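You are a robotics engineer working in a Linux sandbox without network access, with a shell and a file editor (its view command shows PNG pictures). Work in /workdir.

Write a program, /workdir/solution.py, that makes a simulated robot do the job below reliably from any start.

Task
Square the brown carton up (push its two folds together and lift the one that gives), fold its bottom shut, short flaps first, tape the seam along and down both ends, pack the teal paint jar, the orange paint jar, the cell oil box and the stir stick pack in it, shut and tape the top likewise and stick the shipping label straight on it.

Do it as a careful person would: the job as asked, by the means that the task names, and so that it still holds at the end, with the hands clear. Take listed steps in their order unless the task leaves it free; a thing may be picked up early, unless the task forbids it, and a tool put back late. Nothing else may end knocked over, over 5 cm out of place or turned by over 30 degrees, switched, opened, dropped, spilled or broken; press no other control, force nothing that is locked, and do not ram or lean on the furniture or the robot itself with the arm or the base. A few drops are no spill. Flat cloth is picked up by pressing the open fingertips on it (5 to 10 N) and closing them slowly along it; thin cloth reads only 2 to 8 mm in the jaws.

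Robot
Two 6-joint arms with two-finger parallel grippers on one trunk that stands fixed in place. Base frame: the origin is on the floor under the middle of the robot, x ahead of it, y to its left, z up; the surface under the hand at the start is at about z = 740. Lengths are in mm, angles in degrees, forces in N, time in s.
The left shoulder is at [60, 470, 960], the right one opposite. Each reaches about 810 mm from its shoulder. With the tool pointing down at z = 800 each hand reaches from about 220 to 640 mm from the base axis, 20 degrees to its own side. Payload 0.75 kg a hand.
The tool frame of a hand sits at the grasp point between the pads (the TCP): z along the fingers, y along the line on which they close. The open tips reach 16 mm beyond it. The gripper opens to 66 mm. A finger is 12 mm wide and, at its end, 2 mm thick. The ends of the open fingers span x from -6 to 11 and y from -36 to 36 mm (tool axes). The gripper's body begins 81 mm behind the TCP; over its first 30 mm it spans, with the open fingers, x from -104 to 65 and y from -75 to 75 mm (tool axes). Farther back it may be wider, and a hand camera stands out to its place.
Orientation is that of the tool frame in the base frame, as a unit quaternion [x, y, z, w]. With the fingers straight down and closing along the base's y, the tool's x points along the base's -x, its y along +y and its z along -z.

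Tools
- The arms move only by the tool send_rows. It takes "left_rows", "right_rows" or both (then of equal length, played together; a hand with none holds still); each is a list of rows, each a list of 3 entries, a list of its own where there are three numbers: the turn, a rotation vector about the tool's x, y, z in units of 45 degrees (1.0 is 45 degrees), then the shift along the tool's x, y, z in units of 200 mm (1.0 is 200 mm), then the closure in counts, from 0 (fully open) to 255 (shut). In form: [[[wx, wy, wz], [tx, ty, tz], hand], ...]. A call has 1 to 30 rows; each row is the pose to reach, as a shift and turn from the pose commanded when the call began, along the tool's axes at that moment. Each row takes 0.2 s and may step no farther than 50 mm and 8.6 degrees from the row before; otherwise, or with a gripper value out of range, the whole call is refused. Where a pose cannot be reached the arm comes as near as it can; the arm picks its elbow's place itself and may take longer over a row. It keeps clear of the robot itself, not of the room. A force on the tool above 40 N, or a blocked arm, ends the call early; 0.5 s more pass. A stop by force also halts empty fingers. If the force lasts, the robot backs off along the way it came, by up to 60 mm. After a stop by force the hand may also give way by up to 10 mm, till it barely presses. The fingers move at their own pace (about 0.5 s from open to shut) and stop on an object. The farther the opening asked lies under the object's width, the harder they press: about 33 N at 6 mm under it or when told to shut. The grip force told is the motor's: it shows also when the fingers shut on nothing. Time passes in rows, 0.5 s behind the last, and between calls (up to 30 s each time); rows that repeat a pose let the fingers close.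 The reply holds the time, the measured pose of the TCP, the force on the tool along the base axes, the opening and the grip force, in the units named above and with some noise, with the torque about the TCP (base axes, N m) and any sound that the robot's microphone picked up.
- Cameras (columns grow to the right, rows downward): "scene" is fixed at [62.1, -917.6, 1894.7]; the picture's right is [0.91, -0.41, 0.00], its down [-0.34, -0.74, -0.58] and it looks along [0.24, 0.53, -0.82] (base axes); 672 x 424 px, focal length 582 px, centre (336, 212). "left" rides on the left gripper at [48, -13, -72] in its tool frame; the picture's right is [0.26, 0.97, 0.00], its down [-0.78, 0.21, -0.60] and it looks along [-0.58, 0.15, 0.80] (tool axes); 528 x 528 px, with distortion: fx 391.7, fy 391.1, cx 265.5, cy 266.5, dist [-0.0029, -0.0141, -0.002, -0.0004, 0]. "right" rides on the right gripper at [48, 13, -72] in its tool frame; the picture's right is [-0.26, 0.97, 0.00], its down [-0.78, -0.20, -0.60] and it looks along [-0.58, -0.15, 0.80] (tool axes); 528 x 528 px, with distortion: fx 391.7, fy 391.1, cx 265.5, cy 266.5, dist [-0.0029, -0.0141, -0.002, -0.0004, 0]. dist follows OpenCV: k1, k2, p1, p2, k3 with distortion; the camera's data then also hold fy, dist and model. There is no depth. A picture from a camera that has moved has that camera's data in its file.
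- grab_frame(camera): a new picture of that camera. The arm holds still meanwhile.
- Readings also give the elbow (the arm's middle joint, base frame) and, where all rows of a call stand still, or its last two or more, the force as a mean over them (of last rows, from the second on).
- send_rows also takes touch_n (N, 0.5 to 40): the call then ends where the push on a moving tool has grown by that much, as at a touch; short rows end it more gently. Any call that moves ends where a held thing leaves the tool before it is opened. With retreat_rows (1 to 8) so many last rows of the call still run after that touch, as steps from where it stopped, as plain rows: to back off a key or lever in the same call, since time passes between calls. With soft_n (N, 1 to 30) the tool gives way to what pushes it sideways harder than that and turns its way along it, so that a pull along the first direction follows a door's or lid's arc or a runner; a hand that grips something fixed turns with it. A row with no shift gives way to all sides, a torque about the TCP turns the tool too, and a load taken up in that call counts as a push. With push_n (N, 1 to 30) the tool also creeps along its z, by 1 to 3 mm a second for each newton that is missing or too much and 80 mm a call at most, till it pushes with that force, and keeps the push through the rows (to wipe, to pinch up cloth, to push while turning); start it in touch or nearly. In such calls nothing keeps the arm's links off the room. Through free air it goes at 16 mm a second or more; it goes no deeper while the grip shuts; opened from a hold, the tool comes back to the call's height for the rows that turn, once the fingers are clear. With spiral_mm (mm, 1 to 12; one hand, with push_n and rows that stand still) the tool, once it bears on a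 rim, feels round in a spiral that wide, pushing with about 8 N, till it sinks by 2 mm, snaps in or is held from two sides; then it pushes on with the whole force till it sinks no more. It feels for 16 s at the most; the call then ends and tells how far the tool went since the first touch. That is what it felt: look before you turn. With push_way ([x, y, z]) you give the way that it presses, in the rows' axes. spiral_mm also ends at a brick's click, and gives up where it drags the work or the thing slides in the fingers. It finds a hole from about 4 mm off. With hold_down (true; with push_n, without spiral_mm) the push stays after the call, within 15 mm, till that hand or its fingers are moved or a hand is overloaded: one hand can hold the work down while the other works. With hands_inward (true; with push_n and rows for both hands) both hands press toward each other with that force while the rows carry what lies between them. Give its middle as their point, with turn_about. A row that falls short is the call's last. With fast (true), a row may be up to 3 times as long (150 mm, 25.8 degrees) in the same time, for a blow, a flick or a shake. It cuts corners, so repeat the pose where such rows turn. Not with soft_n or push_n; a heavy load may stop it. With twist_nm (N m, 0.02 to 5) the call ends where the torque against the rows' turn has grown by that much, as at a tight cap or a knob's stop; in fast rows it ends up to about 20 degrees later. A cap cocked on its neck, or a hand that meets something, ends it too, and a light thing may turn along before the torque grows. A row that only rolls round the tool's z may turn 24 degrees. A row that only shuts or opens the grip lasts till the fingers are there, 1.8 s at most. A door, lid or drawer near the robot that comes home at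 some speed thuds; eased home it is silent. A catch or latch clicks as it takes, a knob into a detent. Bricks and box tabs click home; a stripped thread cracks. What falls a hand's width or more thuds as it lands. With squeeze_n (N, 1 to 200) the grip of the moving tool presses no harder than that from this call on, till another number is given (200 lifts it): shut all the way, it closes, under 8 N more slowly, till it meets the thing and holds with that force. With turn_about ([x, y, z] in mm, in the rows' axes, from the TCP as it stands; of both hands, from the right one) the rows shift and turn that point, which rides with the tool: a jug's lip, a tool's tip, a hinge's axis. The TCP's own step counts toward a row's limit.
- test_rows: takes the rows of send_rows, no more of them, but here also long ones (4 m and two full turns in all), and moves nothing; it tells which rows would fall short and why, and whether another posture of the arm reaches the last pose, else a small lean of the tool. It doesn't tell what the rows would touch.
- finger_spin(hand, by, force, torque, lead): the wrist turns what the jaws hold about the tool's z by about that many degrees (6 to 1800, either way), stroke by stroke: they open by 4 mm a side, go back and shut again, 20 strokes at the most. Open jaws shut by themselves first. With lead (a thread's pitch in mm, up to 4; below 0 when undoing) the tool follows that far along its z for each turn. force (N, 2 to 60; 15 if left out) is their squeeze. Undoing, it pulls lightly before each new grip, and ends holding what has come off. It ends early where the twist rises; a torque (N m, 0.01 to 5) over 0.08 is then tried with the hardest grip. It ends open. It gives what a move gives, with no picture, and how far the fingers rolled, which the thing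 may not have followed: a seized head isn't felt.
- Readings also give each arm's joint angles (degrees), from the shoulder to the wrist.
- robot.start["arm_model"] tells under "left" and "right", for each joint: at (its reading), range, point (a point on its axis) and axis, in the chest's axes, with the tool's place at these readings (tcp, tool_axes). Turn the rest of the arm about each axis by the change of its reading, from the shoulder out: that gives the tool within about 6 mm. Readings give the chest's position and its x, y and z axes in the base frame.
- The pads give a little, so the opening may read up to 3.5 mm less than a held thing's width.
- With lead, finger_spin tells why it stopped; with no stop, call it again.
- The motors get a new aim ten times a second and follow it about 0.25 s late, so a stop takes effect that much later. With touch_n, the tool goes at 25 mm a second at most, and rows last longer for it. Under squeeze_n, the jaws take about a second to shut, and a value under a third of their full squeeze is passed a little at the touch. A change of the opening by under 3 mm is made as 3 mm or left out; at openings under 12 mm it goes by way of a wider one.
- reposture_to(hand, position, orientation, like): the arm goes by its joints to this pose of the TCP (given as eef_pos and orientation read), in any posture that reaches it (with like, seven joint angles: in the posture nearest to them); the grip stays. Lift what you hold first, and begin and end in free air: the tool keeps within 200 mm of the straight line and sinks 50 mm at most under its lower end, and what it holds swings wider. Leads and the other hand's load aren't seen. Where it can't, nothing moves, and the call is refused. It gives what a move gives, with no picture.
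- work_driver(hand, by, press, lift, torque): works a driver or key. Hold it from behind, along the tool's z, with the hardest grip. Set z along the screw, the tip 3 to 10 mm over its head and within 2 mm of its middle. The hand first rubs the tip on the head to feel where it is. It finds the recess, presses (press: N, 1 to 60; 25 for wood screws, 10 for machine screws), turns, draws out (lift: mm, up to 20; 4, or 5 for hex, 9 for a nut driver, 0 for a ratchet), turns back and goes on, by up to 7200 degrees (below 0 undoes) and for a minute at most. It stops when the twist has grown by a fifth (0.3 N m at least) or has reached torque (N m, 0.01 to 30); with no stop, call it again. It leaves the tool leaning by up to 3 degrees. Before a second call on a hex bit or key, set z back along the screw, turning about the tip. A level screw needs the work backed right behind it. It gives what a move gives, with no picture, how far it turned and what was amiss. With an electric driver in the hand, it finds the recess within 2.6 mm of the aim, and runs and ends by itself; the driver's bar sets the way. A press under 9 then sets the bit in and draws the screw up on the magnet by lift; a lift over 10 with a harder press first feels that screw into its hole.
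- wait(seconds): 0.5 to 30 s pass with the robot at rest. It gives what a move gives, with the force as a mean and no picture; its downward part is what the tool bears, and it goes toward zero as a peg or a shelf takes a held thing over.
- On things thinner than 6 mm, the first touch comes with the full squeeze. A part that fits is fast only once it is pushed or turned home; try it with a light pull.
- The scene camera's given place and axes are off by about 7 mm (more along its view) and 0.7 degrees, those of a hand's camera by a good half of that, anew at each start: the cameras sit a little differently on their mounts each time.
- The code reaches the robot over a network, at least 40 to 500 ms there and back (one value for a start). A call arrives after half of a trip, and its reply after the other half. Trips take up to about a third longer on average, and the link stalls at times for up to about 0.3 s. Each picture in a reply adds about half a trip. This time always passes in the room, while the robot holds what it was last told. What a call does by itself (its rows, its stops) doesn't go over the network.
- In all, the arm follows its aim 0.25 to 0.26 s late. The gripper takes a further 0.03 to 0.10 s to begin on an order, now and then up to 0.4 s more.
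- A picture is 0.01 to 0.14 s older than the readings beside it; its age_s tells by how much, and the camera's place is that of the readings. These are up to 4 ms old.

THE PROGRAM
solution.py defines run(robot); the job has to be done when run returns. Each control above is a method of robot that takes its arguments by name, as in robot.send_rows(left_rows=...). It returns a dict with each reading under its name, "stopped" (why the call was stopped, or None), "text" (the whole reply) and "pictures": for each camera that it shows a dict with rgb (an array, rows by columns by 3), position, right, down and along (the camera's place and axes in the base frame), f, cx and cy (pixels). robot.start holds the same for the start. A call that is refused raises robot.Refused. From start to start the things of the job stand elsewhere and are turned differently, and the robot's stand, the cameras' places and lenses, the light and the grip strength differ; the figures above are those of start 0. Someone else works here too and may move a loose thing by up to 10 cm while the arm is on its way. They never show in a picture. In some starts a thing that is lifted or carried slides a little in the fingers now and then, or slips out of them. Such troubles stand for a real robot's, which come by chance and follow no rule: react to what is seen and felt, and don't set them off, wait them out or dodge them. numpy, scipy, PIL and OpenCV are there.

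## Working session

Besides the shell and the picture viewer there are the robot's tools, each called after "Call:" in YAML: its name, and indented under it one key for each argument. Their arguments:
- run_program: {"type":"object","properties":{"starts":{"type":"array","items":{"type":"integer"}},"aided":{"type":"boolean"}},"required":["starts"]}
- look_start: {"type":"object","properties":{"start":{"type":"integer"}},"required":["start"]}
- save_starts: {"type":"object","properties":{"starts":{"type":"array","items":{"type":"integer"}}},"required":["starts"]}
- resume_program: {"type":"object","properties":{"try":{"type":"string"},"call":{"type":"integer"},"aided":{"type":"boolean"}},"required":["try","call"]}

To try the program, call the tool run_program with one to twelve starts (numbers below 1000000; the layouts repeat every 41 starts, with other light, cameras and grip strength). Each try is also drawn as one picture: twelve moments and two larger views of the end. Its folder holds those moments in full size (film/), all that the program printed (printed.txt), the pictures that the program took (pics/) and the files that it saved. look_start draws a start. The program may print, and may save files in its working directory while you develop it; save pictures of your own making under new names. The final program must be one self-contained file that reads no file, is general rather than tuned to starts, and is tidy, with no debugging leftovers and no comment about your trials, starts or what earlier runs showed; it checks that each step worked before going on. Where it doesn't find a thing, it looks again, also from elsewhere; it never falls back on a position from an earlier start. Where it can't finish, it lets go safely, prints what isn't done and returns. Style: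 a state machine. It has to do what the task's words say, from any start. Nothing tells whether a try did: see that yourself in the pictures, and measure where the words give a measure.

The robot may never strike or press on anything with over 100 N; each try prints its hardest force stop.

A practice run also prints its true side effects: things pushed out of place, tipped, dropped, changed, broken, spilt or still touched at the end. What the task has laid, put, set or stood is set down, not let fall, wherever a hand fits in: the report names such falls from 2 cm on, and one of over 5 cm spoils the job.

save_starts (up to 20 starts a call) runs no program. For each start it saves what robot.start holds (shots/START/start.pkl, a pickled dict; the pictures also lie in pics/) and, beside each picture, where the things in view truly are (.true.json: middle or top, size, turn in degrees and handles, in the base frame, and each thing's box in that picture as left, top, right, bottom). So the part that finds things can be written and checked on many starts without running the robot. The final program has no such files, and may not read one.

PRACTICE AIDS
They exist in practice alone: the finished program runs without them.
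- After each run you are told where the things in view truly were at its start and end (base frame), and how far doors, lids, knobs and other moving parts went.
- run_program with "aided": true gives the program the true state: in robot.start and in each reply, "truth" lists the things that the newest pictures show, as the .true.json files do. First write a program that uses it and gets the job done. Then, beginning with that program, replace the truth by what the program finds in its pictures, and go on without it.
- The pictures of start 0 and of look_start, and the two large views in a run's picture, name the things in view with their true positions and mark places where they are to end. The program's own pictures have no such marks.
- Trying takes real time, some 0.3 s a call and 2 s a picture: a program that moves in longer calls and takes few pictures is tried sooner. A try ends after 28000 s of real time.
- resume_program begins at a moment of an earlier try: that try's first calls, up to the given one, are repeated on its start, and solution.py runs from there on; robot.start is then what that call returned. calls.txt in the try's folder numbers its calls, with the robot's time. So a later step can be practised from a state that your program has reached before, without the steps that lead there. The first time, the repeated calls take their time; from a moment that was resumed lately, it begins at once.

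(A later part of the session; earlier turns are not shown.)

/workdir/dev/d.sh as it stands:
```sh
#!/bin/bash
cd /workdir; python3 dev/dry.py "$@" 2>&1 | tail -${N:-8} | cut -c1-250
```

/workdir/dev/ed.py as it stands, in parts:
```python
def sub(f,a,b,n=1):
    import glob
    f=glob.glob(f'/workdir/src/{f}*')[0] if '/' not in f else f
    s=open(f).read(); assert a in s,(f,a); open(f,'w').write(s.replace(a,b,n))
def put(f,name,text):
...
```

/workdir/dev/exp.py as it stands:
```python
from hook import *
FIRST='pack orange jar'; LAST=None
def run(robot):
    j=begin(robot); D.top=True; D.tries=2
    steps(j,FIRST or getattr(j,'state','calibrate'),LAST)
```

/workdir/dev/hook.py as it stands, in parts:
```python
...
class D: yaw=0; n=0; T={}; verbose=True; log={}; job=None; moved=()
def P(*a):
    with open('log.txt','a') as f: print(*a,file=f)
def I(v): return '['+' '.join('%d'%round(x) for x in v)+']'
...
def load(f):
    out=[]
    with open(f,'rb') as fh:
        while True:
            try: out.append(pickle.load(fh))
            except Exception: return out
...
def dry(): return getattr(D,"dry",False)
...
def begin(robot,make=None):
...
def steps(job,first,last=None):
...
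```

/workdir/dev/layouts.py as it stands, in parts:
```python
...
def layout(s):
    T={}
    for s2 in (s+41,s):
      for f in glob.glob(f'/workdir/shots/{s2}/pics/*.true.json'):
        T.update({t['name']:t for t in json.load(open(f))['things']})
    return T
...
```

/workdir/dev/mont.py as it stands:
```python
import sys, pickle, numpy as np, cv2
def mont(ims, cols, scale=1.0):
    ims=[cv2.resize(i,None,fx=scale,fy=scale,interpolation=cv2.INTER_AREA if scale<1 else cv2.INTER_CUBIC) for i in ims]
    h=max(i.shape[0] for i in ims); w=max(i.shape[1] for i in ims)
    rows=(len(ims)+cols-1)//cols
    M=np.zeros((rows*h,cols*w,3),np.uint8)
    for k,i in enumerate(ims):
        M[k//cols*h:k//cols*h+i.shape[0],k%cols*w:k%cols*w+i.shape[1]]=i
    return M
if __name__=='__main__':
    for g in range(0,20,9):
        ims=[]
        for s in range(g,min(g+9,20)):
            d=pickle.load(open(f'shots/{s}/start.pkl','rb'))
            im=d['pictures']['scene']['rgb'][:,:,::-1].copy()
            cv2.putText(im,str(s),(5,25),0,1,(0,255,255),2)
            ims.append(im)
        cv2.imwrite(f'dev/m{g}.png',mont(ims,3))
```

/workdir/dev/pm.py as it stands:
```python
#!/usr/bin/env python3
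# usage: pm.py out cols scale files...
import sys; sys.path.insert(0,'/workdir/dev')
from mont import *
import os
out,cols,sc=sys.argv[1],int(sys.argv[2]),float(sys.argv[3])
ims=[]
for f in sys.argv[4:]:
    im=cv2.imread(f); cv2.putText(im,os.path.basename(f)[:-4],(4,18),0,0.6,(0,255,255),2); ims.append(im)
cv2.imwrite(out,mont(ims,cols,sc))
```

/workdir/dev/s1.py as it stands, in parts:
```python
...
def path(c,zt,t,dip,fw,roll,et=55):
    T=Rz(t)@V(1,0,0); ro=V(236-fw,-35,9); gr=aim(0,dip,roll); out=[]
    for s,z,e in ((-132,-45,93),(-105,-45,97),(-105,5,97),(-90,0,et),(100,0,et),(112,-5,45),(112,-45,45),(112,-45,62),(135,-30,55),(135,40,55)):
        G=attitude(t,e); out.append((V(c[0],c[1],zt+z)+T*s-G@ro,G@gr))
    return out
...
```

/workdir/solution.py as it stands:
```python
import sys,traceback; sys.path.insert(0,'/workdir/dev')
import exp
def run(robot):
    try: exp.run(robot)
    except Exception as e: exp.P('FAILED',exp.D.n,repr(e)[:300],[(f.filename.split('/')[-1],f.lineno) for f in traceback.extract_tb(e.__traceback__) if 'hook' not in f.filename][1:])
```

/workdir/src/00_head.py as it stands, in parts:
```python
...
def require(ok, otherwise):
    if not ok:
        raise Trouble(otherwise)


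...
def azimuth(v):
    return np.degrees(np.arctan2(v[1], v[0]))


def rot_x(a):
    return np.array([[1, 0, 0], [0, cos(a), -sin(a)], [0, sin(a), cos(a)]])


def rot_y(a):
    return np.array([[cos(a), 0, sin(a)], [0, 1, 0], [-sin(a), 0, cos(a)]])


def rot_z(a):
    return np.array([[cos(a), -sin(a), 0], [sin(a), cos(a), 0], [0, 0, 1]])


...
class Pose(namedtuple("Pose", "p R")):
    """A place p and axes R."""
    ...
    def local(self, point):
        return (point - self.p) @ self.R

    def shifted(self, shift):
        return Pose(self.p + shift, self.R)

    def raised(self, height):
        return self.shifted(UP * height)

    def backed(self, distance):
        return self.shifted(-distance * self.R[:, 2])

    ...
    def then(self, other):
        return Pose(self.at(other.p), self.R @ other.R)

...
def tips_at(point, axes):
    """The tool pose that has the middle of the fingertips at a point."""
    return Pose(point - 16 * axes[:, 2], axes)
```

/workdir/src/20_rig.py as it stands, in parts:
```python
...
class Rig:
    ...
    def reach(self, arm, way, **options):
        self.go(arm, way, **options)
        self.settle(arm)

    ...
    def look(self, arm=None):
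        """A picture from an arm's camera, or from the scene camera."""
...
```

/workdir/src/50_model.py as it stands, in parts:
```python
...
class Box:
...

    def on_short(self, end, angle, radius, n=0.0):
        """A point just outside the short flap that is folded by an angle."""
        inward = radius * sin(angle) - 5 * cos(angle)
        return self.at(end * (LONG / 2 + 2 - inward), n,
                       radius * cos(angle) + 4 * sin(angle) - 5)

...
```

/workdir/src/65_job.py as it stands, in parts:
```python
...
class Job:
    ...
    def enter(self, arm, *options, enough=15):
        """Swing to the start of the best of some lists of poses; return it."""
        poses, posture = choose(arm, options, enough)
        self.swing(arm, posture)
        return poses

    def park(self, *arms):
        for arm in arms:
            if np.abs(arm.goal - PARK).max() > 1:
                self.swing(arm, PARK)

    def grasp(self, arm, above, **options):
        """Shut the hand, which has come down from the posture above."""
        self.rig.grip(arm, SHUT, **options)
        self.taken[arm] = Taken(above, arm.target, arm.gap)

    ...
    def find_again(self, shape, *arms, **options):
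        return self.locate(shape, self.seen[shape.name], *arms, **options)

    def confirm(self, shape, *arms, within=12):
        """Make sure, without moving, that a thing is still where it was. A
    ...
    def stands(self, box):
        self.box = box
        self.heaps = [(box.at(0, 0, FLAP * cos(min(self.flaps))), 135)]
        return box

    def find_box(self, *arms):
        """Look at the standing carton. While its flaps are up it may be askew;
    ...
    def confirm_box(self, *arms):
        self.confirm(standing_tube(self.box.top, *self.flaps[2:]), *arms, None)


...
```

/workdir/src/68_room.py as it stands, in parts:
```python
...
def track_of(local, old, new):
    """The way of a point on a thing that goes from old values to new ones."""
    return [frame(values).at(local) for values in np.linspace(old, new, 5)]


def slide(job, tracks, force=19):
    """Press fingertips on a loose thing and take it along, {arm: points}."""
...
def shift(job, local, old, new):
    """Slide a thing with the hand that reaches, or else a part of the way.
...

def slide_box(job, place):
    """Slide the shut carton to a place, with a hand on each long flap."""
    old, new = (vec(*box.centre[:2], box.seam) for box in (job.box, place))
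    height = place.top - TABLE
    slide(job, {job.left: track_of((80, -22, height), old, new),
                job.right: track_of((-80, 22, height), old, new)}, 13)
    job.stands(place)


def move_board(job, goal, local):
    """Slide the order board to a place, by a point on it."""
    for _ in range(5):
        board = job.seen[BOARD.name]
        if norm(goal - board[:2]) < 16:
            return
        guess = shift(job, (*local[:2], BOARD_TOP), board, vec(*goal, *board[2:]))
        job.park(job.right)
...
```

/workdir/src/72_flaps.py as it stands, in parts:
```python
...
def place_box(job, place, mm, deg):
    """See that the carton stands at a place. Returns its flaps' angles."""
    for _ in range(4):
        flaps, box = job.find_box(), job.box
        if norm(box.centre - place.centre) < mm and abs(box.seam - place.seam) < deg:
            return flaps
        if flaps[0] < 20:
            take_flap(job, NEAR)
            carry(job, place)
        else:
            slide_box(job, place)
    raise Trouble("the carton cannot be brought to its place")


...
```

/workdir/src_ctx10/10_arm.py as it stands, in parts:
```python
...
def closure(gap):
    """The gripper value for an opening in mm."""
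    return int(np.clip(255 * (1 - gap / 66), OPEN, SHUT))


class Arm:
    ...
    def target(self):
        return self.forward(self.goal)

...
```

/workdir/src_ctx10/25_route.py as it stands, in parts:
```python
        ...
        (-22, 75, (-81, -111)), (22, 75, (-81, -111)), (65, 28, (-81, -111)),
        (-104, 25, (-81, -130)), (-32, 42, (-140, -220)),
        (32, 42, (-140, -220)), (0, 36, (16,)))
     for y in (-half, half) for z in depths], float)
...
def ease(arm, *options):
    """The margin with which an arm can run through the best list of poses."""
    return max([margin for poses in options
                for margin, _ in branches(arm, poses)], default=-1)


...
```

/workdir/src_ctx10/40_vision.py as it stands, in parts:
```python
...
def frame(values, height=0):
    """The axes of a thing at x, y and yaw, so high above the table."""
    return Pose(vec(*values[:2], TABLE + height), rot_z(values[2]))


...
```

View /workdir/dev/a.png

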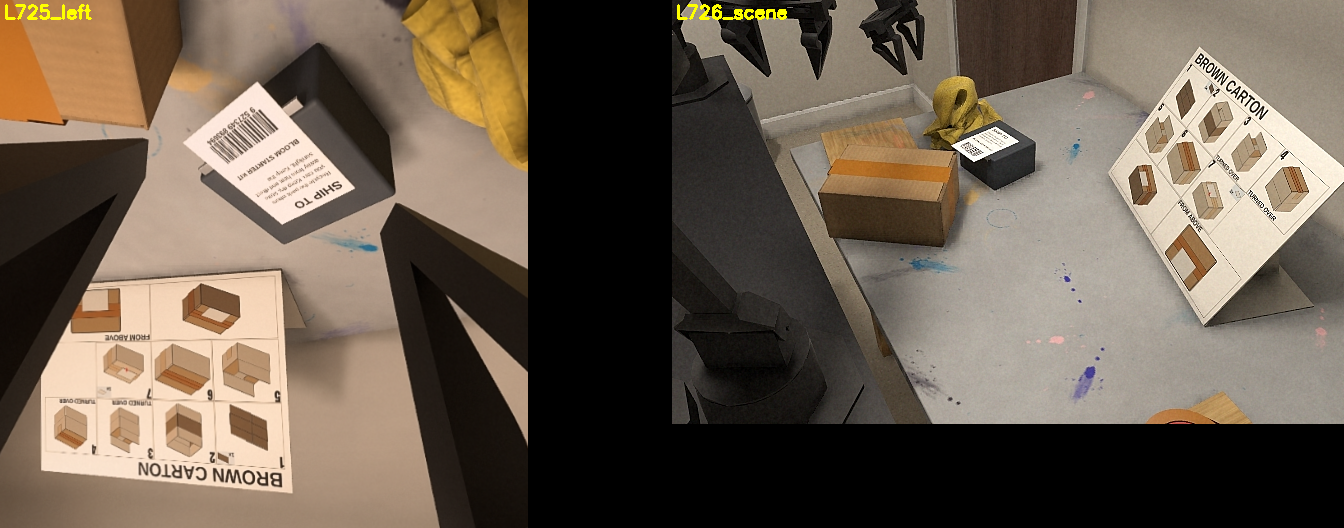

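```bash
cd /workdir && cat dev/dry2.py; cat dev/ed.py; cat dev/core.py
```

```text
#!/usr/bin/env python3
# usage: dry2.py [-u STATE] layouts... : kinematic run of the whole state machine with ideal vision; prints failures and small clearances
import os; os.environ['OMP_NUM_THREADS']=os.environ['OPENBLAS_NUM_THREADS']='1'
import sys,json,pickle,traceback; sys.path.insert(0,'/workdir/dev')
from core import *
import core
import layouts
SITES=json.load(open('/workdir/dev/sites.json')); R0=pickle.load(open('/workdir/shots/0/start.pkl','rb'))
class G: pass
class Fake:
    class Refused(Exception): pass
    def __init__(s): s.start=R0; s.r=dict(R0,stopped=None,heard=None,text='')
    def send_rows(s,**kw):
        G.calls+=1
        for a in G.job.rig.arms:
            h=a.name; q=a.goal; p=a.forward(q)
            s.r[h+'_eef_pos']=p.p.tolist(); s.r[h+'_orientation']=Rotation.from_matrix(p.R).as_quat().tolist(); s.r[h+'_joint angles']=np.insert(q,2,0).tolist(); s.r[h+'_ft_force']=[0,0,0]; s.r[h+'_finger_gap']=66*(1-a.grip/255)
        return s.r
    def reposture_to(s,**kw): return s.r
    def wait(s,**kw): return s.r
def note(k,v,lim):
    if v<lim:
        fr=[x for x in traceback.extract_stack() if '/src/7' in x.filename or '/src/68' in x.filename]
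        k=(f'{fr[-1].name[:9]}{fr[-1].lineno}' if fr else G.state,k); G.low[k]=min(G.low.get(k,99),v)
def boxdist(pts,pose,lo,hi):
    l=pose.local(pts); return np.maximum(vec(*lo)-l,l-vec(*hi)).max(1).min()
DENSE=np.vstack([HAND_POINTS,[(x,y,z) for x in(-22,22) for y in(-37,0,37) for z in(-81,-111)],[(-65,y,-81) for y in(-25,25)]]); DENSE=DENSE[DENSE[:,2]<0]
def points(a,q):
    g=33*(1-a.grip/255)+2; ax,pt,tool=a.links(q)
    return tool.at(np.vstack([DENSE,[(0,y*(g+t),z) for y in(-1,1) for z,t in((16,0),(-30,14))],*a.held])),np.linspace(pt[2],pt[3],6)
play0=Rig.play
def play(s,paths,*a,**k):
    j=G.job
    for i in range(len(next(iter(paths.values())))):
        P={m:points(m,paths[m][i] if m in paths else m.goal) for m in s.arms}
        (pl,fl),(pr,fr)=P.values(); d=lambda a,b:norm(a[:,None]-b,axis=2).min()
        note('arms',min(d(pl,pr),d(pl,fr)-30,d(fl,pr)-30),14)
        for m in paths:
            p=P[m][0]; n=m.name[0]
            note(n+'plat',(p-PLATFORM)[:,::2].max(1).min(),6); note(n+'table',p[:len(DENSE),2].min()-TABLE,6)
            note(n+'joint',m.margin(paths[m][i]),3.5); note(n+'elbow',paths[m][i][2]-CRANK,14)
            if 'label' not in G.state: note(n+'label',boxdist(p,frame(j.seen['label']),(-57,-59,0),(86,59,76)),8)
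            if not any(w in G.state for w in('pack','clear','top','label','restore')): note(n+'goods',boxdist(p,frame(j.seen[BOARD.name]),(-88,-88,0),(88,88,50)),4)
    return play0(s,paths,*a,**k)
Rig.play=play; Rig.look=lambda s,arm=None:setattr(G,'pics',G.pics+1)
core.fit=lambda shape,guess,views,*a:Fit(1,np.array(guess,float))
core.require=lambda ok,msg:None
core.shows_tape=lambda *a:True; core.table_edge=lambda v:G.edge; core.slits=lambda v,f,a:-a
core.search=lambda shape,views,*v,**k:Fit(1,G.true[shape.name].copy())
core.from_above=lambda views,colour,places:np.ones(np.shape(places)[:-1])
loc0=Job.locate
def loc(j,shape,guess,*a,**k):
    if os.environ.get('V') and G.state=='bring carton': G.path+=' '+str(np.rint(guess).astype(int))
    return loc0(j,shape,guess,*a,**k)
Job.locate=loc
def one(s):
    G.path=str(np.rint(SITES[s]['flat']).astype(int)) if os.environ.get('V') else ''
    T=layouts.layout(s); S=SITES[s]; G.edge=max(S['e']+12,228); G.calls=G.pics=0; G.low={}
    t=T.get('red tape gun') or dict(handles=[[358,-620,777]],yaw=0)
    G.true={'flat carton':vec(*S['flat']),'order board':vec(*S['board'],5),'label':vec(*S['label']),'tape gun':vec(*t['handles'][0][:2],t['yaw'])}
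    for g,p in zip(GOODS,((-50,55),(50,55),(-65,-45),(38,-45))): G.true[g.name]=vec(*frame(S['board']).at((*p,0))[:2],S['board'][2]+90*('oil' in g.name))
    j=G.job=Job(Fake()); j.seen=dict(G.true); err=''
    for a in j.rig.arms: a.goal=a.q=PARK; a.sent=a.command(PARK)
    G.state='survey'
    while G.state and G.state!=UNTIL:
        try: STATES[G.state].action(j)
        except Exception as e: err=f'FAIL {G.state}: {e!r} '+str([(f.filename.split('/')[-1][:2],f.lineno) for f in traceback.extract_tb(e.__traceback__)][1:4]); break
        G.state=STATES[G.state].then
    return f'{s} x{j.spot[0]:.0f} c{G.calls} p{G.pics} '+' '.join(f"{a}:{b}={v:.0f}" for (a,b),v in G.low.items())+' '+err+G.path
if __name__=='__main__':
    a=sys.argv[1:]; UNTIL=None
    if a[:1]==['-u']: UNTIL=a[1]; a=a[2:]
    import multiprocessing as mp
    with mp.Pool(2) as p:
        for l in p.imap(one,[int(x) for x in a] or range(41)): print(l,flush=True)
def sub(f,a,b,n=1):
    import glob
    f=glob.glob(f'/workdir/src/{f}*')[0] if '/' not in f else f
    s=open(f).read(); assert a in s,(f,a); open(f,'w').write(s.replace(a,b,n))
def put(f,name,text):
    "replace the top-level def/class `name` (or method 'Class.name') by text"
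    import glob,ast
    f=glob.glob(f'/workdir/src/{f}*')[0] if '/' not in f else f
    s=open(f).read(); body=ast.parse(s).body
    for part in name.split('.'):
        node=[n for n in body if getattr(n,'name',None)==part][0]; body=node.body
    L=s.split('\n'); a=min([node.lineno]+[d.lineno for d in node.decorator_list])-1; b=node.end_lineno
    if not text.strip():
        while b<len(L)-1 and not L[b].strip(): b+=1
    open(f,'w').write('\n'.join(L[:a]+(text.strip('\n').split('\n') if text.strip() else [])+L[b:]))
"import the src modules as one namespace"
import glob,sys
for _f in sorted(glob.glob('/workdir/src/*.py')): exec(compile(open(_f).read(),_f,'exec'))
np.set_printoptions(precision=1,suppress=True,linewidth=200)
```

```bash
cd /workdir && cat > dev/t_label.py <<'E'
import sys; sys.path.insert(0,'/workdir/dev')
from core import *
import json
S=json.load(open('dev/sites.json')); L=Arm('left')
DEN=np.vstack([HAND_POINTS,[(x,y,z) for x in(-22,22) for y in(-37,0,37) for z in(-81,-111)],[(-65,y,-81) for y in(-25,25)],[(0,y,-35) for y in(-45,45)],[(x,y,-180) for x in(-32,32) for y in(-42,42)]])
def lw(box,off,roll,line=-34): return [tips_at(box.at(s, line, h), box.aim(180 + off, 20, roll)) for s, h in ((26, 80),(41, 5))]
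for s in range(41):
    lab=frame(S[s]['label'],75); al=lab.R[:,0]; x=np.clip(max(S[s]['e']+12,228)+122,350,415); out=[]
    for off,roll in product((10,-5,-20,-35,-50),(90,-90)):
        bite=tips_at(lab.at((-41,0,-1)),aim(azimuth(al)+off,20,roll))
        W=[bite.shifted(up*UP-b*al) for b,up in((40,60),(35,0),(0,0),(10,25),(30,115))]
        if ease(L,W)<4: continue
        pts=np.vstack([w.at(DEN) for w in W[1:3]]); pts=pts[pts[:,2]<ON_BOTTOM+8]
        y=-120
        while (np.abs(frame((x,y,140)).local(pts)[:,:2])-(HALF_LONG,HALF_SHORT)).max(1).min()<12: y-=5
        ys=[yy for yy in range(-120,-400,-10) if ease(L,W+lw(Box(x,yy,140,ON_BOTTOM),off,roll))>4]
        out.append(f"{off}/{roll//90}:{y}>{min(ys,default=0)}")
    if S[s]['label'][1]<30: print(s,np.rint(S[s]['label']).astype(int),int(x),'b%d'%S[s]['board'][1],*out)
print([int(x['board'][1]) for x in S])
E
python3 dev/t_label.py
```

```text
0 [558  -1 -21] 357 b31 10/1:-195>0 10/-1:-140>0 -5/1:-150>0 -5/-1:-120>0 -20/1:-120>-210 -20/-1:-120>-260 -35/1:-120>-260 -35/-1:-120>-260 -50/1:-120>-250 -50/-1:-120>-250
2 [581 -27 -26] 350 b68 10/1:-180>0 10/-1:-125>0 -5/1:-140>0 -5/-1:-120>0 -20/1:-120>-210 -20/-1:-120>-260 -35/1:-120>-270 -35/-1:-120>-270 -50/1:-120>-250 -50/-1:-120>-250
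5 [564 -69  10] 351 b77 -35/1:-260>-250 -35/-1:-210>-250 -50/1:-225>-250 -50/-1:-170>-200
9 [548  16   8] 357 b15 -5/1:-245>0 -5/-1:-195>0 -20/1:-200>-260 -20/-1:-170>-260 -35/1:-180>-250 -35/-1:-140>-250 -50/1:-150>-250 -50/-1:-120>-190
12 [544  -8  17] 354 b7 -20/1:-275>-260 -20/-1:-220>-260 -35/1:-225>-260 -35/-1:-195>-260 -50/1:-205>-250 -50/-1:-155>-190
17 [582 -40  21] 350 b10 -35/1:-260>0 -35/-1:-205>-250 -50/1:-220>-250 -50/-1:-170>-200
19 [569   5  13] 351 b75 -20/1:-230>-260 -20/-1:-175>-260 -35/1:-200>-260 -35/-1:-145>-260 -50/1:-155>-250 -50/-1:-120>-200
20 [614 -68  31] 411 b-18
21 [565  13 -32] 360 b156 10/1:-135>0 10/-1:-120>0 -5/1:-120>0 -5/-1:-120>0 -20/1:-120>-210 -20/-1:-120>-260 -35/1:-120>-260 -35/-1:-120>-260 -50/1:-120>-250 -50/-1:-120>-250
22 [575   5  16] 381 b172 -20/1:-255>-250 -20/-1:-205>-250 -35/1:-210>-240 -35/-1:-175>-240 -50/1:-185>-240 -50/-1:-135>-180
23 [554   3   0] 354 b121 -5/1:-235>0 -5/-1:-180>0 -20/1:-185>-260 -20/-1:-150>-260 -35/1:-160>-260 -35/-1:-120>-260 -50/1:-125>-250 -50/-1:-120>-190
24 [ 552 -142   -8] 357 b63 -50/1:-240>-250 -50/-1:-190>-250
25 [562   7   0] 378 b53 -5/1:-220>-230 -5/-1:-190>-230 -20/1:-195>-250 -20/-1:-160>-250 -35/1:-170>-250 -35/-1:-120>-210 -50/1:-130>-240 -50/-1:-120>-180
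26 [542   1   1] 360 b84 -5/1:-230>0 -5/-1:-200>0 -20/1:-205>-260 -20/-1:-165>-260 -35/1:-180>-250 -35/-1:-130>-260 -50/1:-140>-250 -50/-1:-120>-190
27 [ 553 -119   -8] 357 b-23 -35/1:-255>-260 -35/-1:-205>-260 -50/1:-215>-250 -50/-1:-170>-250
31 [577 -29  -2] 369 b-80 -5/1:-255>0 -5/-1:-200>0 -20/1:-210>-250 -20/-1:-170>-250 -35/1:-180>-250 -35/-1:-130>-260 -50/1:-140>-240 -50/-1:-120>-180
33 [578 -34 -11] 357 b94 -5/1:-220>0 -5/-1:-165>0 -20/1:-180>-260 -20/-1:-125>-260 -35/1:-140>-260 -35/-1:-120>-220 -50/1:-120>-250 -50/-1:-120>-250
34 [558 -95  -8] 369 b-85 -20/1:-270>-250 -20/-1:-230>-250 -35/1:-240>-250 -35/-1:-185>-250 -50/1:-200>-240 -50/-1:-150>-240
35 [534  11 -12] 369 b187 10/1:-220>0 10/-1:-175>0 -5/1:-190>0 -5/-1:-145>0 -20/1:-150>-250 -20/-1:-120>-250 -35/1:-120>-260 -35/-1:-120>-210 -50/1:-120>-240 -50/-1:-120>-240
37 [554   3   0] 369 b171 -5/1:-225>0 -5/-1:-190>0 -20/1:-200>-250 -20/-1:-165>-250 -35/1:-175>-250 -35/-1:-125>-260 -50/1:-135>-240 -50/-1:-120>-180
38 [620 -70  35] 402 b-12
39 [584  -3  37] 363 b169 -50/1:-240>0 -50/-1:-185>-190
[31, 91, 68, 70, 80, 77, 174, 208, 133, 15, 166, 123, 7, 66, 82, 132, 112, 10, 96, 75, -18, 156, 172, 121, 63, 53, 84, -23, 145, 126, 62, -80, 113, 94, -85, 187, 212, 171, -12, 169, 101]
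```

```bash
cd /workdir && grep -l -i "label" runs/0[0-8]*/log.txt runs/0[0-8]*/printed.txt 2>/dev/null | head -20; python3 - <<'E'
import sys; sys.path.insert(0,'dev')
import layouts,numpy as np
for s in range(41):
    T=layouts.layout(s); l=T['shipping label']['centre']
    o=[(n[:14],[int(a-b) for a,b in zip((t.get('centre') or t.get('top'))[:2],l)],[int(x) for x in t.get('size',[])]) for n,t in T.items() if not any(w in n for w in('carton','label','jar','oil','stir','board','gun','inside','flap','wall')) and np.hypot(*(np.array((t.get('centre') or t.get('top'))[:2])-l[:2]))<230]
    if o: print(s,o)
E
```

```text
runs/023_start0/log.txt
runs/005_start0/printed.txt
2 [('rumpled yellow', [26, 210], [])]
5 [('rumpled yellow', [43, 202], [])]
15 [('rumpled yellow', [37, 226], [])]
32 [('rumpled yellow', [27, 216], [])]
```

```bash
cd /workdir && ls runs | tr '\n' ' ' | cut -c1-1500; ls runs/023_start0 runs/023_start0/pics | head -50; grep -l "dab\|label_way\|LABEL_LINE" runs/*/solution.py dev/*.py | head
```

```text
002_start1 005_start0 006_start7 007_start7 008_start7 009_start7 010_start7 011_start7 012_start7 013_start7 014_start7 015_start31 015_start7 016_start7 017_start7 018_start7 019_start0 020_start0 021_start0 022_start0 023_start0 024_start0 025_start7 026_start7 027_start7 028_start7 029_start7 030_start7 031_start7 032_start7 033_start7 034_start7 035_start7 036_start7 037_start7 038_start7 039_start7 040_start7 041_start7 042_start7 043_start7 044_start7 045_start7 046_start7 047_start7 048_start7 049_start8 050_start7 051_start7 052_start7 053_start7 054_start0 054_start12 054_start7 055_start0 055_start7 056_start7 057_start7 058_start7 059_start7 060_start7 061_start7 062_start7 063_start7 064_start7 065_start7 066_start7 067_start7 068_start7 069_start7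 070_start7 071_start7 072_start7 073_start7 074_start7 075_start7 076_start7 077_start7 078_start7 079_start7 080_start7 081_start7 082_start7 083_start7 084_start7 085_start7 086_start7 087_start7 088_start7 089_start7 090_start7 091_start7 092_start7 093_start7 094_start7 095_start7 096_start7 097_start7 098_start7 099_start7 100_start7 101_start7 102_start46 102_start58 102_start63 102_start68 102_start74 102_start79 103_start0 103_start46 104_start46 105_start46 105_start7 106_start46 107_start46 108_start46 109_start46 110_start46 111_start46 112_start46 113_start46 114_start46 115_start46 116_start46 
runs/023_start0:
L013_left.json
L013_left.png
L019_left.json
L019_left.png
L025_left.json
L025_left.png
L026_scene.json
L026_scene.png
L030_left.json
L030_left.png
L031_scene.json
L031_scene.png
calls.txt
film.png
log.txt
looks.jsonl
moves.jsonl
printed.txt
solution.py
states.pklls: cannot access 'runs/023_start0/pics': No such file or directory
```

```bash
cd /workdir && grep -il "label" dev/*.py dev/*/*.py 2>/dev/null | head -20; for r in runs/0[2-7]*; do n=$(grep -ci "lab" $r/log.txt 2>/dev/null); [ "$n" != 0 ] && [ -n "$n" ] && echo $r $n; done; df -h /workdir | tail -1
```

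```text
dev/dry2.py
dev/hook.py
dev/layouts.py
dev/t_label.py
dev/tab.py
dev/vt.py
runs/023_start0 1
/dev/vda        252G  3.5G   78G   5% /
```

```bash
cd /workdir && ls runs/024_start0 | grep png; python3 dev/pm.py dev/a.png 3 0.8 runs/023_start0/L019_left.png runs/023_start0/L025_left.png runs/023_start0/L026_scene.png runs/023_start0/L030_left.png runs/023_start0/L031_scene.png
```

```text
L017_left.png
L022_left.png
L023_scene.png
L027_left.png
L028_scene.png
film.png
```

View /workdir/dev/a.png

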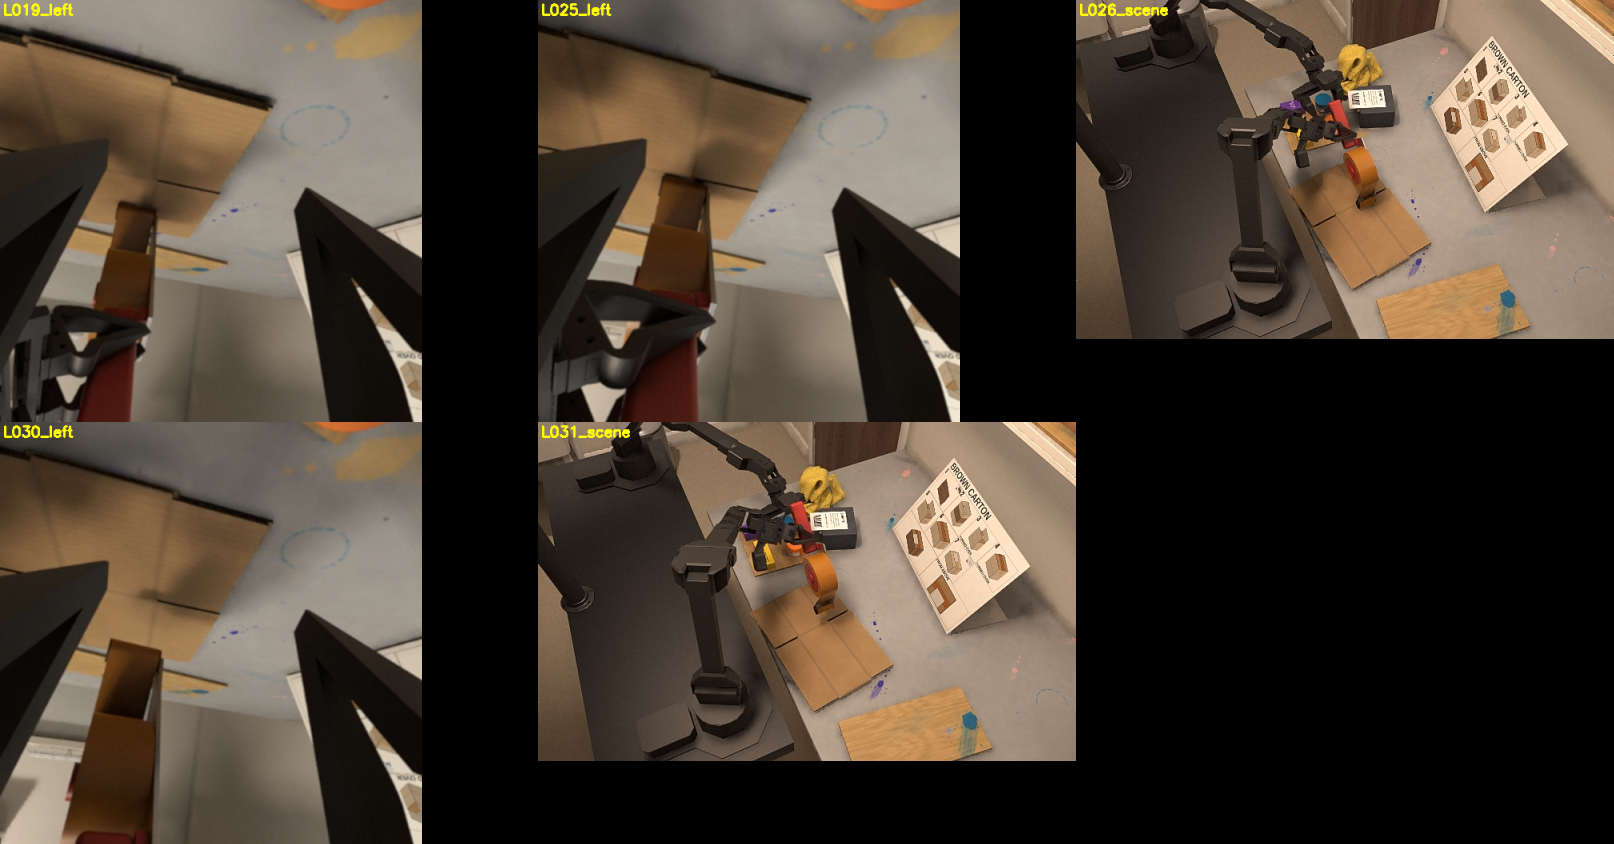

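```bash
cd /workdir && cp -r src src_ctx11 && cat > src/78_label.py <<'E'


# ---------------------------------------------------------------- the label

LABEL_LINE = 32         # beside the seam, on the far flap
PINCH = 48              # from the label's middle to where it is pinched


def label_way(box, off, roll):
    """The hand's way that lets the label's free end touch first and then lays
    the rest down taut. The fingers point off the label's length by an angle."""
    return [Pose(box.at(PINCH - slack, LABEL_LINE, h),
                 rot_z(box.seam + 180) @ rot_y(20) @ rot_x(-lean * off)
                 @ aim(off, 0, roll)).backed(8)
            for slack, h, lean in ((15, 85, 0), (15, 50, 0), (8, 35, .05),
                                   (3, 21, .13), (0, 8, .2))]


def take_label(job):
    """Pinch the end that stands out from the feeder and peel the label off.
    Returns how it is held."""
    rig, left = job.rig, job.left
    label = frame(job.find_again(LABEL, left, distance=300), LABEL_HEIGHT)
    along = label.R[:, 0]

    def way(off, roll):
        bite = Pose(label.at((-PINCH, 0, 1)),
                    aim(azimuth(along) + off, 22 + off / 10, roll)).backed(8)
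        return [bite.shifted(up * UP - back * along) for back, up in (
            (35, 60), (30, 0), (0, 0), (10, 25), (30, 115))
        ] + label_way(job.box, off, roll)

    left.grip = closure(24)
    ways = {grip: way(*grip)
            for grip in product((-20, -5, -35, -50, -65), (-90, 90))
            if job.box.clearance(way(*grip)[1].at(HAND_POINTS)) > 15}
    poses, above = job.enter(left, *ways.values(), enough=8), left.goal
    rig.reach(left, poses[1], mm=15)
    job.confirm(LABEL, None, within=8)
    rig.go(left, poses[2], mm=8, relax=False)
    job.grasp(left, above)
    rig.go(left, poses[3], mm=5)
    rig.go(left, poses[4], mm=10)
    return next(grip for grip in ways if ways[grip] is poses)


def lay_label(job, grip):
    rig, left = job.rig, job.left
    job.find_box(job.right)
    job.park(job.right)
    poses = label_way(job.box, *grip)
    rig.reach(left, poses[0], mm=20)
    del job.taken[left]
    rig.go(left, poses[1:], mm=5, relax=False)


def press_label(job):
    """Press the label on; the left hand lets go while the right one holds it."""
    rig, left, right, box = job.rig, job.left, job.right, job.box

    def at(s, h, axes):
        return tips_at(box.at(s, LABEL_LINE, h), axes)

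    def dab(*places):
        for s in places:
            rig.go(right, [right.target.raised(14), at(s, 15, right.target.R)],
                   mm=12)
            rig.go(right, at(s, 1, right.target.R), mm=5, push={right: -7 * UP})

    right.grip = closure(40)
    job.enter(right, *[
        [at(s, h, box.aim(0, 64, roll)) for s, h in ((-48, 50), (-48, 2), (48, 2))]
        for roll in (0, 180)])
    dab(-46, -22)
    rig.grip(left, closure(10))
    clear = left.target.shifted(24 * box.along + 3 * UP)
    rig.go(left, [clear, clear.backed(30).raised(50)], mm=8)
    job.park(left)
    dab(2, 26, 49)
    rig.go(right, right.target.raised(60), mm=12)


def stick_label(job):
    place_box(job, Box(job.spot[0], STAND_Y, SEAM, ON_BOTTOM), 15, 8)
    lay_label(job, take_label(job))
    press_label(job)
    job.find_box()
    box = job.box
    views = [job.rig.look(arm) for arm in job.rig.arms]
    found = fit(STUCK, (*box.at(0, LABEL_LINE, 0)[:2], box.seam), views)
    require(found.quality > SURE, "the label is not on the carton")
    if abs(found.values[2] - box.seam) > 6:
        print("the label is on, but not straight")
E
python3 - <<'E'
import sys; sys.path.insert(0,'dev')
from ed import *
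sub('50','''    def on_short(self, end''','''    def clearance(self, points):
        """How far points stay outside the shut carton."""
        s, n, h = ((points - self.centre) @ np.c_[self.along, self.across, UP]).T
        return np.max([abs(s) - HALF_LONG, abs(n) - HALF_SHORT, h], 0).min()

    def on_short(self, end''')
sub('25','''        (-104, 25, (-81, -130)), (-32, 42, (-140, -220)),
        (32, 42, (-140, -220)), (0, 36, (16,)))''','''        (-104, 25, (-81, -130)), (-63, 25, (-81, -130)),
        (-32, 42, (-140, -220)), (32, 42, (-140, -220)), (0, 36, (16, -35)))''')
E
cat > dev/t_label.py <<'E'
import sys; sys.path.insert(0,'/workdir/dev')
from core import *
import json
S=json.load(open('dev/sites.json')); L=Arm('left')
for s in range(41):
    lab=frame(S[s]['label'],75); al=lab.R[:,0]; x=np.clip(max(S[s]['e']+12,228)+122,350,415); out=[]; box=Box(x,float(sys.argv[1]),140,ON_BOTTOM); best=0
    for off,roll in product((-20,-5,-35,-50,-65,-80),(-90,90)):
        bite=Pose(lab.at((-PINCH,0,1)),aim(azimuth(al)+off,22+off/10,roll)).backed(8)
        W=[bite.shifted(up*UP-b*al) for b,up in((35,60),(30,0),(0,0),(10,25),(30,115))]
        c=box.clearance(W[1].at(HAND_POINTS)); e=[ease(L,W),ease(L,label_way(box,off,roll)),ease(L,W+label_way(box,off,roll))]
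        if c>5 and e[0]>0: out.append(f"{off}/{roll//90}:c{c:.0f},{e[0]:.0f},{e[1]:.0f},{e[2]:.0f}")
        if c>20 and e[2]>8: break
    if len(out)!=1 or off!=-20: print(s,np.rint(S[s]['label']).astype(int),int(x),*out)
E
python3 dev/t_label.py -220
```

```text
5 [564 -69  10] 351 -35/-1:c20,6,19,6 -50/-1:c49,10,15,6 -50/1:c10,10,15,10 -65/-1:c72,10,6,-1 -65/1:c34,10,6,6 -80/-1:c98,7,-1,-1 -80/1:c64,7,-1,-1
12 [544  -8  17] 354 -20/-1:c16,7,14,7 -35/-1:c35,14,19,14
17 [582 -40  21] 350 -35/-1:c29,3,19,3 -50/-1:c53,8,15,6 -50/1:c12,8,15,8 -65/-1:c81,10,7,-1 -65/1:c42,10,7,7 -80/-1:c105,9,-1,-1 -80/1:c68,9,-1,-1
20 [614 -68  31] 411 -80/-1:c43,0,-1,-1 -80/1:c6,0,-1,-1
22 [575   5  16] 381 -20/-1:c30,7,12,7 -35/-1:c50,13,17,13
24 [ 552 -142   -8] 357 -35/-1:c5,3,19,3 -50/-1:c27,3,14,3
27 [ 553 -119   -8] 357 -35/-1:c23,7,19,7 -50/-1:c45,7,14,5 -50/1:c13,7,14,7 -65/-1:c72,3,6,3 -65/1:c39,3,6,3
30 [614  79  11] 415 -20/-1:c100,16,8,8 -20/1:c58,16,8,8 -5/-1:c85,11,13,11
34 [558 -95  -8] 369 -20/-1:c9,7,13,7 -35/-1:c36,10,18,10
38 [620 -70  35] 402
39 [584  -3  37] 363 -50/-1:c40,5,14,3 -65/-1:c65,10,5,-1 -65/1:c23,10,5,5 -80/-1:c93,12,-1,-1 -80/1:c54,12,-1,-1
```

```bash
cd /workdir && python3 - <<'E'
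import sys; sys.path.insert(0,'dev')
from ed import *
put('78','label_way','''
def label_way(box, end, off, roll):
    """The way, from an end of the carton, that lets the label's free end touch
    first and then lays the rest down taut. The fingers point off the label's
    length by an angle."""
    return [Pose(box.at(end * (PINCH - slack), LABEL_LINE, h),
                 rot_z(azimuth(-end * box.along)) @ rot_y(20) @ rot_x(-lean * off)
                 @ aim(off, 0, roll)).backed(8)
            for slack, h, lean in ((15, 85, 0), (15, 50, 0), (8, 35, .05),
                                   (3, 21, .13), (0, 8, .2))]
''')
sub('25','(0, 36, (16, -35)))','(0, 36, (16,)))')
E
cat > dev/t_label.py <<'E'
import sys; sys.path.insert(0,'/workdir/dev')
from core import *
import json
S=json.load(open('dev/sites.json'))
for s in range(41):
    lab=frame(S[s]['label'],75); al=lab.R[:,0]; x=np.clip(max(S[s]['e']+12,228)+122,350,415); out=[]; box=Box(x,float(sys.argv[1]),140,ON_BOTTOM); best=0
    for off,roll,L in product((-20,-5,-35,-50),(-90,90),(Arm('left'),Arm('right'))):
        bite=Pose(lab.at((-PINCH,0,1)),aim(azimuth(al)+off,22+off/10,roll)).backed(8)
        W=[bite.shifted(up*UP-b*al) for b,up in((35,60),(30,0),(0,0),(10,25),(30,115))]; V=label_way(box,-L.side,off,roll)
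        c=[box.clearance(p.at(HAND_POINTS[:-2])) for p in(W[1],V[-1])]; e=[ease(L,W),ease(L,V),ease(L,W+V)]
        if min(c)>8 and min(e[:2])>3: out.append(f"{L.name[0]}{off}/{roll//90}:c{c[0]:.0f},{c[1]:.0f};{e[0]:.0f},{e[1]:.0f},{e[2]:.0f}")
        if min(c)>15 and e[2]>8: break
    if len(out)!=1 or off!=-20: print(s,np.rint(S[s]['label']).astype(int),int(x),*out)
    else: print(s,out[0][:1],end='; ')
E
python3 dev/t_label.py -220
```

```text
0 l; 1 l; 2 l; 3 l; 4 l; 5 [564 -69  10] 351 l-35/-1:c20,31;6,19,6 r-35/-1:c20,9;4,33,4 l-50/-1:c49,31;10,15,6 l-50/1:c10,31;10,15,10
6 l; 7 l; 8 l; 9 l; 10 l; 11 l; 12 [544  -8  17] 354 l-20/-1:c16,35;7,14,7 r-20/-1:c16,12;11,26,10 l-35/-1:c35,31;14,19,14
13 l; 14 l; 15 l; 16 l; 17 [582 -40  21] 350 r-20/-1:c12,12;15,27,10 r-35/-1:c29,9;6,33,6 l-50/-1:c53,31;8,15,6 l-50/1:c12,31;8,15,8
18 l; 19 l; 20 [614 -68  31] 411
21 l; 22 [575   5  16] 381 l-20/-1:c30,35;7,12,7 r-20/-1:c30,12;6,23,6 r-5/-1:c15,22;14,15,-1 l-35/-1:c50,31;13,17,13
23 l; 24 [ 552 -142   -8] 357 l-50/-1:c27,31;3,14,3
25 l; 26 l; 27 [ 553 -119   -8] 357 l-35/-1:c23,31;7,19,7 l-50/-1:c45,31;7,14,5 l-50/1:c13,31;7,14,7
28 l; 29 l; 30 [614  79  11] 415 l-20/-1:c100,35;16,8,8 l-20/1:c58,35;16,8,8 l-5/-1:c85,26;11,13,11
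31 l; 32 l; 33 l; 34 [558 -95  -8] 369 l-20/-1:c9,35;7,13,7 r-20/-1:c9,12;5,24,5 l-35/-1:c36,31;10,18,10
35 l; 36 l; 37 l; 38 [620 -70  35] 402
39 [584  -3  37] 363 r-35/-1:c24,9;10,32,10 l-50/-1:c40,31;5,14,3
40 l; 
```

```bash
cd /workdir && sed -i "s/(Arm('left'),Arm('right'))/[Arm(sys.argv[2])]/; s/product((-20,-5,-35,-50)/product((-20,-10,-30,-40)/" dev/t_label.py && python3 dev/t_label.py -310 right | grep -E "r[-;]" | cut -c1-200
```

```text
5 [564 -69  10] 351 r-20/-1:c66,12;14,24,3 r-20/1:c24,9;14,24,3 r-10/-1:c56,12;19,17,-1 r-10/1:c15,20;19,17,-1 r-30/-1:c81,10;8,30,8
9 [548  16   8] 357 r-10/-1:c110,12;7,16,-1 r-10/1:c69,20;7,16,-1
12 [544  -8  17] 354 r-20/-1:c85,12;11,24,3 r-20/1:c43,9;11,24,3 r-10/-1:c76,12;16,17,-1 r-10/1:c38,20;16,17,-1 r-30/-1:c96,10;5,30,5
17 [582 -40  21] 350 r-20/-1:c77,12;15,24,3 r-20/1:c40,9;15,24,3 r-10/-1:c44,12;18,17,-1 r-10/1:c37,20;18,17,-1 r-30/-1:c83,10;9,30,9
19 [569   5  13] 351 r-20/-1:c120,12;4,24,3 r-20/1:c78,9;4,24,3 r-10/-1:c97,12;10,17,-1 r-10/1:c71,20;10,17,-1
20 [614 -68  31] 411 r-20/-1:c24,12;19,19,-1 r-10/-1:c12,12;21,11,-1 r-30/-1:c35,10;15,24,6
22 [575   5  16] 381 r-20/-1:c99,12;6,22,1 r-20/1:c57,9;6,22,1 r-10/-1:c90,12;11,14,-1 r-10/1:c51,20;11,14,-1
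24 [ 552 -142   -8] 357 r-20/-1:c45,12;13,23,2 r-20/1:c13,9;13,23,2 r-10/-1:c29,12;18,16,-1 r-30/-1:c65,10;7,30,7
26 [542   1   1] 360 r-10/-1:c107,12;4,16,-1 r-10/1:c75,20;4,16,-1
27 [ 553 -119   -8] 357 r-20/-1:c64,12;10,23,2 r-20/1:c32,9;10,23,2 r-10/-1:c47,12;16,16,-1 r-10/1:c19,20;16,16,-1
31 [577 -29  -2] 369 r-10/-1:c108,12;4,15,-1 r-10/1:c66,20;4,15,-1
34 [558 -95  -8] 369 r-20/-1:c78,12;5,23,2 r-20/1:c45,9;5,23,2 r-10/-1:c61,12;12,15,-1 r-10/1:c35,20;12,15,-1
38 [620 -70  35] 402 r-20/-1:c8,12;19,20,-1 r-10/-1:c12,12;21,12,-1 r-30/-1:c38,10;16,25,7
39 [584  -3  37] 363 r-20/-1:c35,12;16,23,2 r-20/1:c35,9;16,23,2 r-10/-1:c12,12;19,16,-1 r-10/1:c12,20;19,16,-1 r-30/-1:c70,10;13,30,9
```

```bash
cd /workdir && cat > src/78_label.py <<'E'


# ---------------------------------------------------------------- the label

LABEL_LINE = 32         # beside the seam, on the far flap
PINCH = 48              # from the label's middle to where it is pinched

# Which hand takes the label, how far its fingers point off the label's length,
# how it is rolled, and the y at which the carton is out of its way.
Pinch = namedtuple("Pinch", "arm off roll y")


def peeling(job, pinch):
    """The way to the end that stands out from the feeder, and up with it."""
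    label = frame(job.seen[LABEL.name], LABEL_HEIGHT)
    bite = label.then(Pose(vec(-PINCH, 0, 1),
                           aim(pinch.off, 22 + pinch.off / 10, pinch.roll)))
    return [bite.backed(8).shifted(label.R @ (-back, 0, up)) for back, up in (
        (35, 60), (30, 0), (0, 0), (10, 25), (30, 115))]


def laying(box, pinch):
    """The way that lets the label's free end touch the carton first and then
    lays the rest down taut."""
    arm, off, roll, _ = pinch
    return [Pose(box.at(arm.side * (slack - PINCH), LABEL_LINE, h),
                 rot_z(azimuth(arm.side * box.along)) @ rot_y(20)
                 @ rot_x(-lean * off) @ aim(off, 0, roll)).backed(8)
            for slack, h, lean in ((15, 85, 0), (15, 50, 0), (8, 35, .05),
                                   (3, 21, .13), (0, 8, .2))]


def best_pinch(job):
    def merit(pinch):
        box = Box(job.spot[0], pinch.y, SEAM, ON_BOTTOM)
        poses = peeling(job, pinch) + laying(box, pinch)
        return min(ease(pinch.arm, poses), 8,
                   box.clearance(poses[1].at(HAND_POINTS)) / 4)

    return max((Pinch(arm, off, roll, y)
                for arm, y in ((job.left, -160), (job.left, -220), (job.right, -310))
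                for off in (-20, -10, -30, -40) for roll in (-90, 90)), key=merit)


def take_label(job, pinch):
    rig, arm = job.rig, pinch.arm
    job.find_again(LABEL, arm, distance=300)
    poses = peeling(job, pinch)
    require(job.box.clearance(poses[1].at(HAND_POINTS)) > 5,
            "the carton is in the way of the label")
    arm.grip = closure(24)
    job.enter(arm, poses + laying(job.box, pinch))
    above = arm.goal
    rig.reach(arm, poses[1], mm=15)
    job.confirm(LABEL, None, within=8)
    rig.go(arm, poses[2], mm=8, relax=False)
    job.grasp(arm, above)
    rig.go(arm, poses[3], mm=5)
    rig.go(arm, poses[4], mm=10)


def lay_label(job, pinch):
    rig, arm = job.rig, pinch.arm
    poses = laying(job.box, pinch)
    rig.reach(arm, poses[0], mm=20)
    job.confirm_box()
    del job.taken[arm]
    rig.go(arm, poses[1:], mm=5, relax=False)
    rig.grip(arm, closure(10))
    clear = arm.target.shifted(-26 * arm.side * job.box.along + 3 * UP)
    rig.go(arm, [clear, clear.backed(30).raised(50)], mm=8)


def press_label(job):
    rig, right, box = job.rig, job.right, job.box
    job.park(job.left)
    right.grip = closure(40)
    for pose in job.enter(right, *[
            [tips_at(box.at(s, LABEL_LINE, h), box.aim(0, 88, roll))
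             for s, h in ((-46, 60), (-46, 1), (-22, 1), (0, 1), (22, 1), (46, 1))]
            for roll in (0, 180)])[1:]:
        rig.go(right, [right.target.raised(14), pose.raised(14)], mm=12)
        rig.go(right, pose, mm=5, push={right: -7 * UP})
    rig.go(right, right.target.raised(60), mm=12)


def stick_label(job):
    pinch = best_pinch(job)
    place_box(job, Box(job.spot[0], pinch.y, SEAM, ON_BOTTOM), 20, 10)
    job.park(job.left if pinch.arm is job.right else job.right)
    take_label(job, pinch)
    lay_label(job, pinch)
    press_label(job)
    job.find_box()
    box = job.box
    views = [job.rig.look(arm) for arm in job.rig.arms]
    found = fit(STUCK, (*box.at(0, LABEL_LINE, 0)[:2], box.seam), views)
    require(found.quality > SURE, "the label is not on the carton")
    if abs(found.values[2] - box.seam) > 6:
        print("the label is on, but not straight")
E
python3 - <<'E'
import sys; sys.path.insert(0,'dev')
from ed import *
put('68','slide_box','''
def slide_box(job, place):
    """Slide the shut carton to a place; to turn it, with a hand on each long
    flap and no farther right than they both reach."""
    old, new = (vec(*box.centre[:2], box.seam) for box in (job.box, place))
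    height = place.top - TABLE
    turning = abs(new[2] - old[2]) > 5
    if turning:
        new[1] = max(new[1], STAND_Y + 40)
    if turning and old[1] > STAND_Y:
        slide(job, {job.left: track_of((80, -22, height), old, new),
                    job.right: track_of((-80, 22, height), old, new)}, 13)
    else:
        new = shift(job, (0, 0, height), old, vec(*new[:2], old[2]))
    job.stands(Box(*new, place.top))
''')
E
cat > dev/exp.py <<'E'
from hook import *
FIRST='stick label'; LAST=None
def run(robot):
    j=begin(robot); D.top=True; D.tries=1
    g0=Rig.go
    def go(s,arm,way,**k):
        fr=sys._getframe(1).f_code.co_name
        if fr=='lay_label' and not isinstance(way,Pose) and not dry():
            for w in way:
                g0(s,arm,w,**k); s.look(); t=D.T.get('shipping label'); P('   lab',D.n,t and t['n']==D.n and (I((vec(*t['centre'])-j.box.centre)@np.c_[j.box.along,j.box.across,UP]),t['yaw']+90-j.box.seam,t.get('tilt')))
        else: g0(s,arm,way,**k)
    Rig.go=go
    steps(j,FIRST or getattr(j,'state','calibrate'),LAST)
E
dev/d.sh 116_start46 717
```

```text
dry end 791
```

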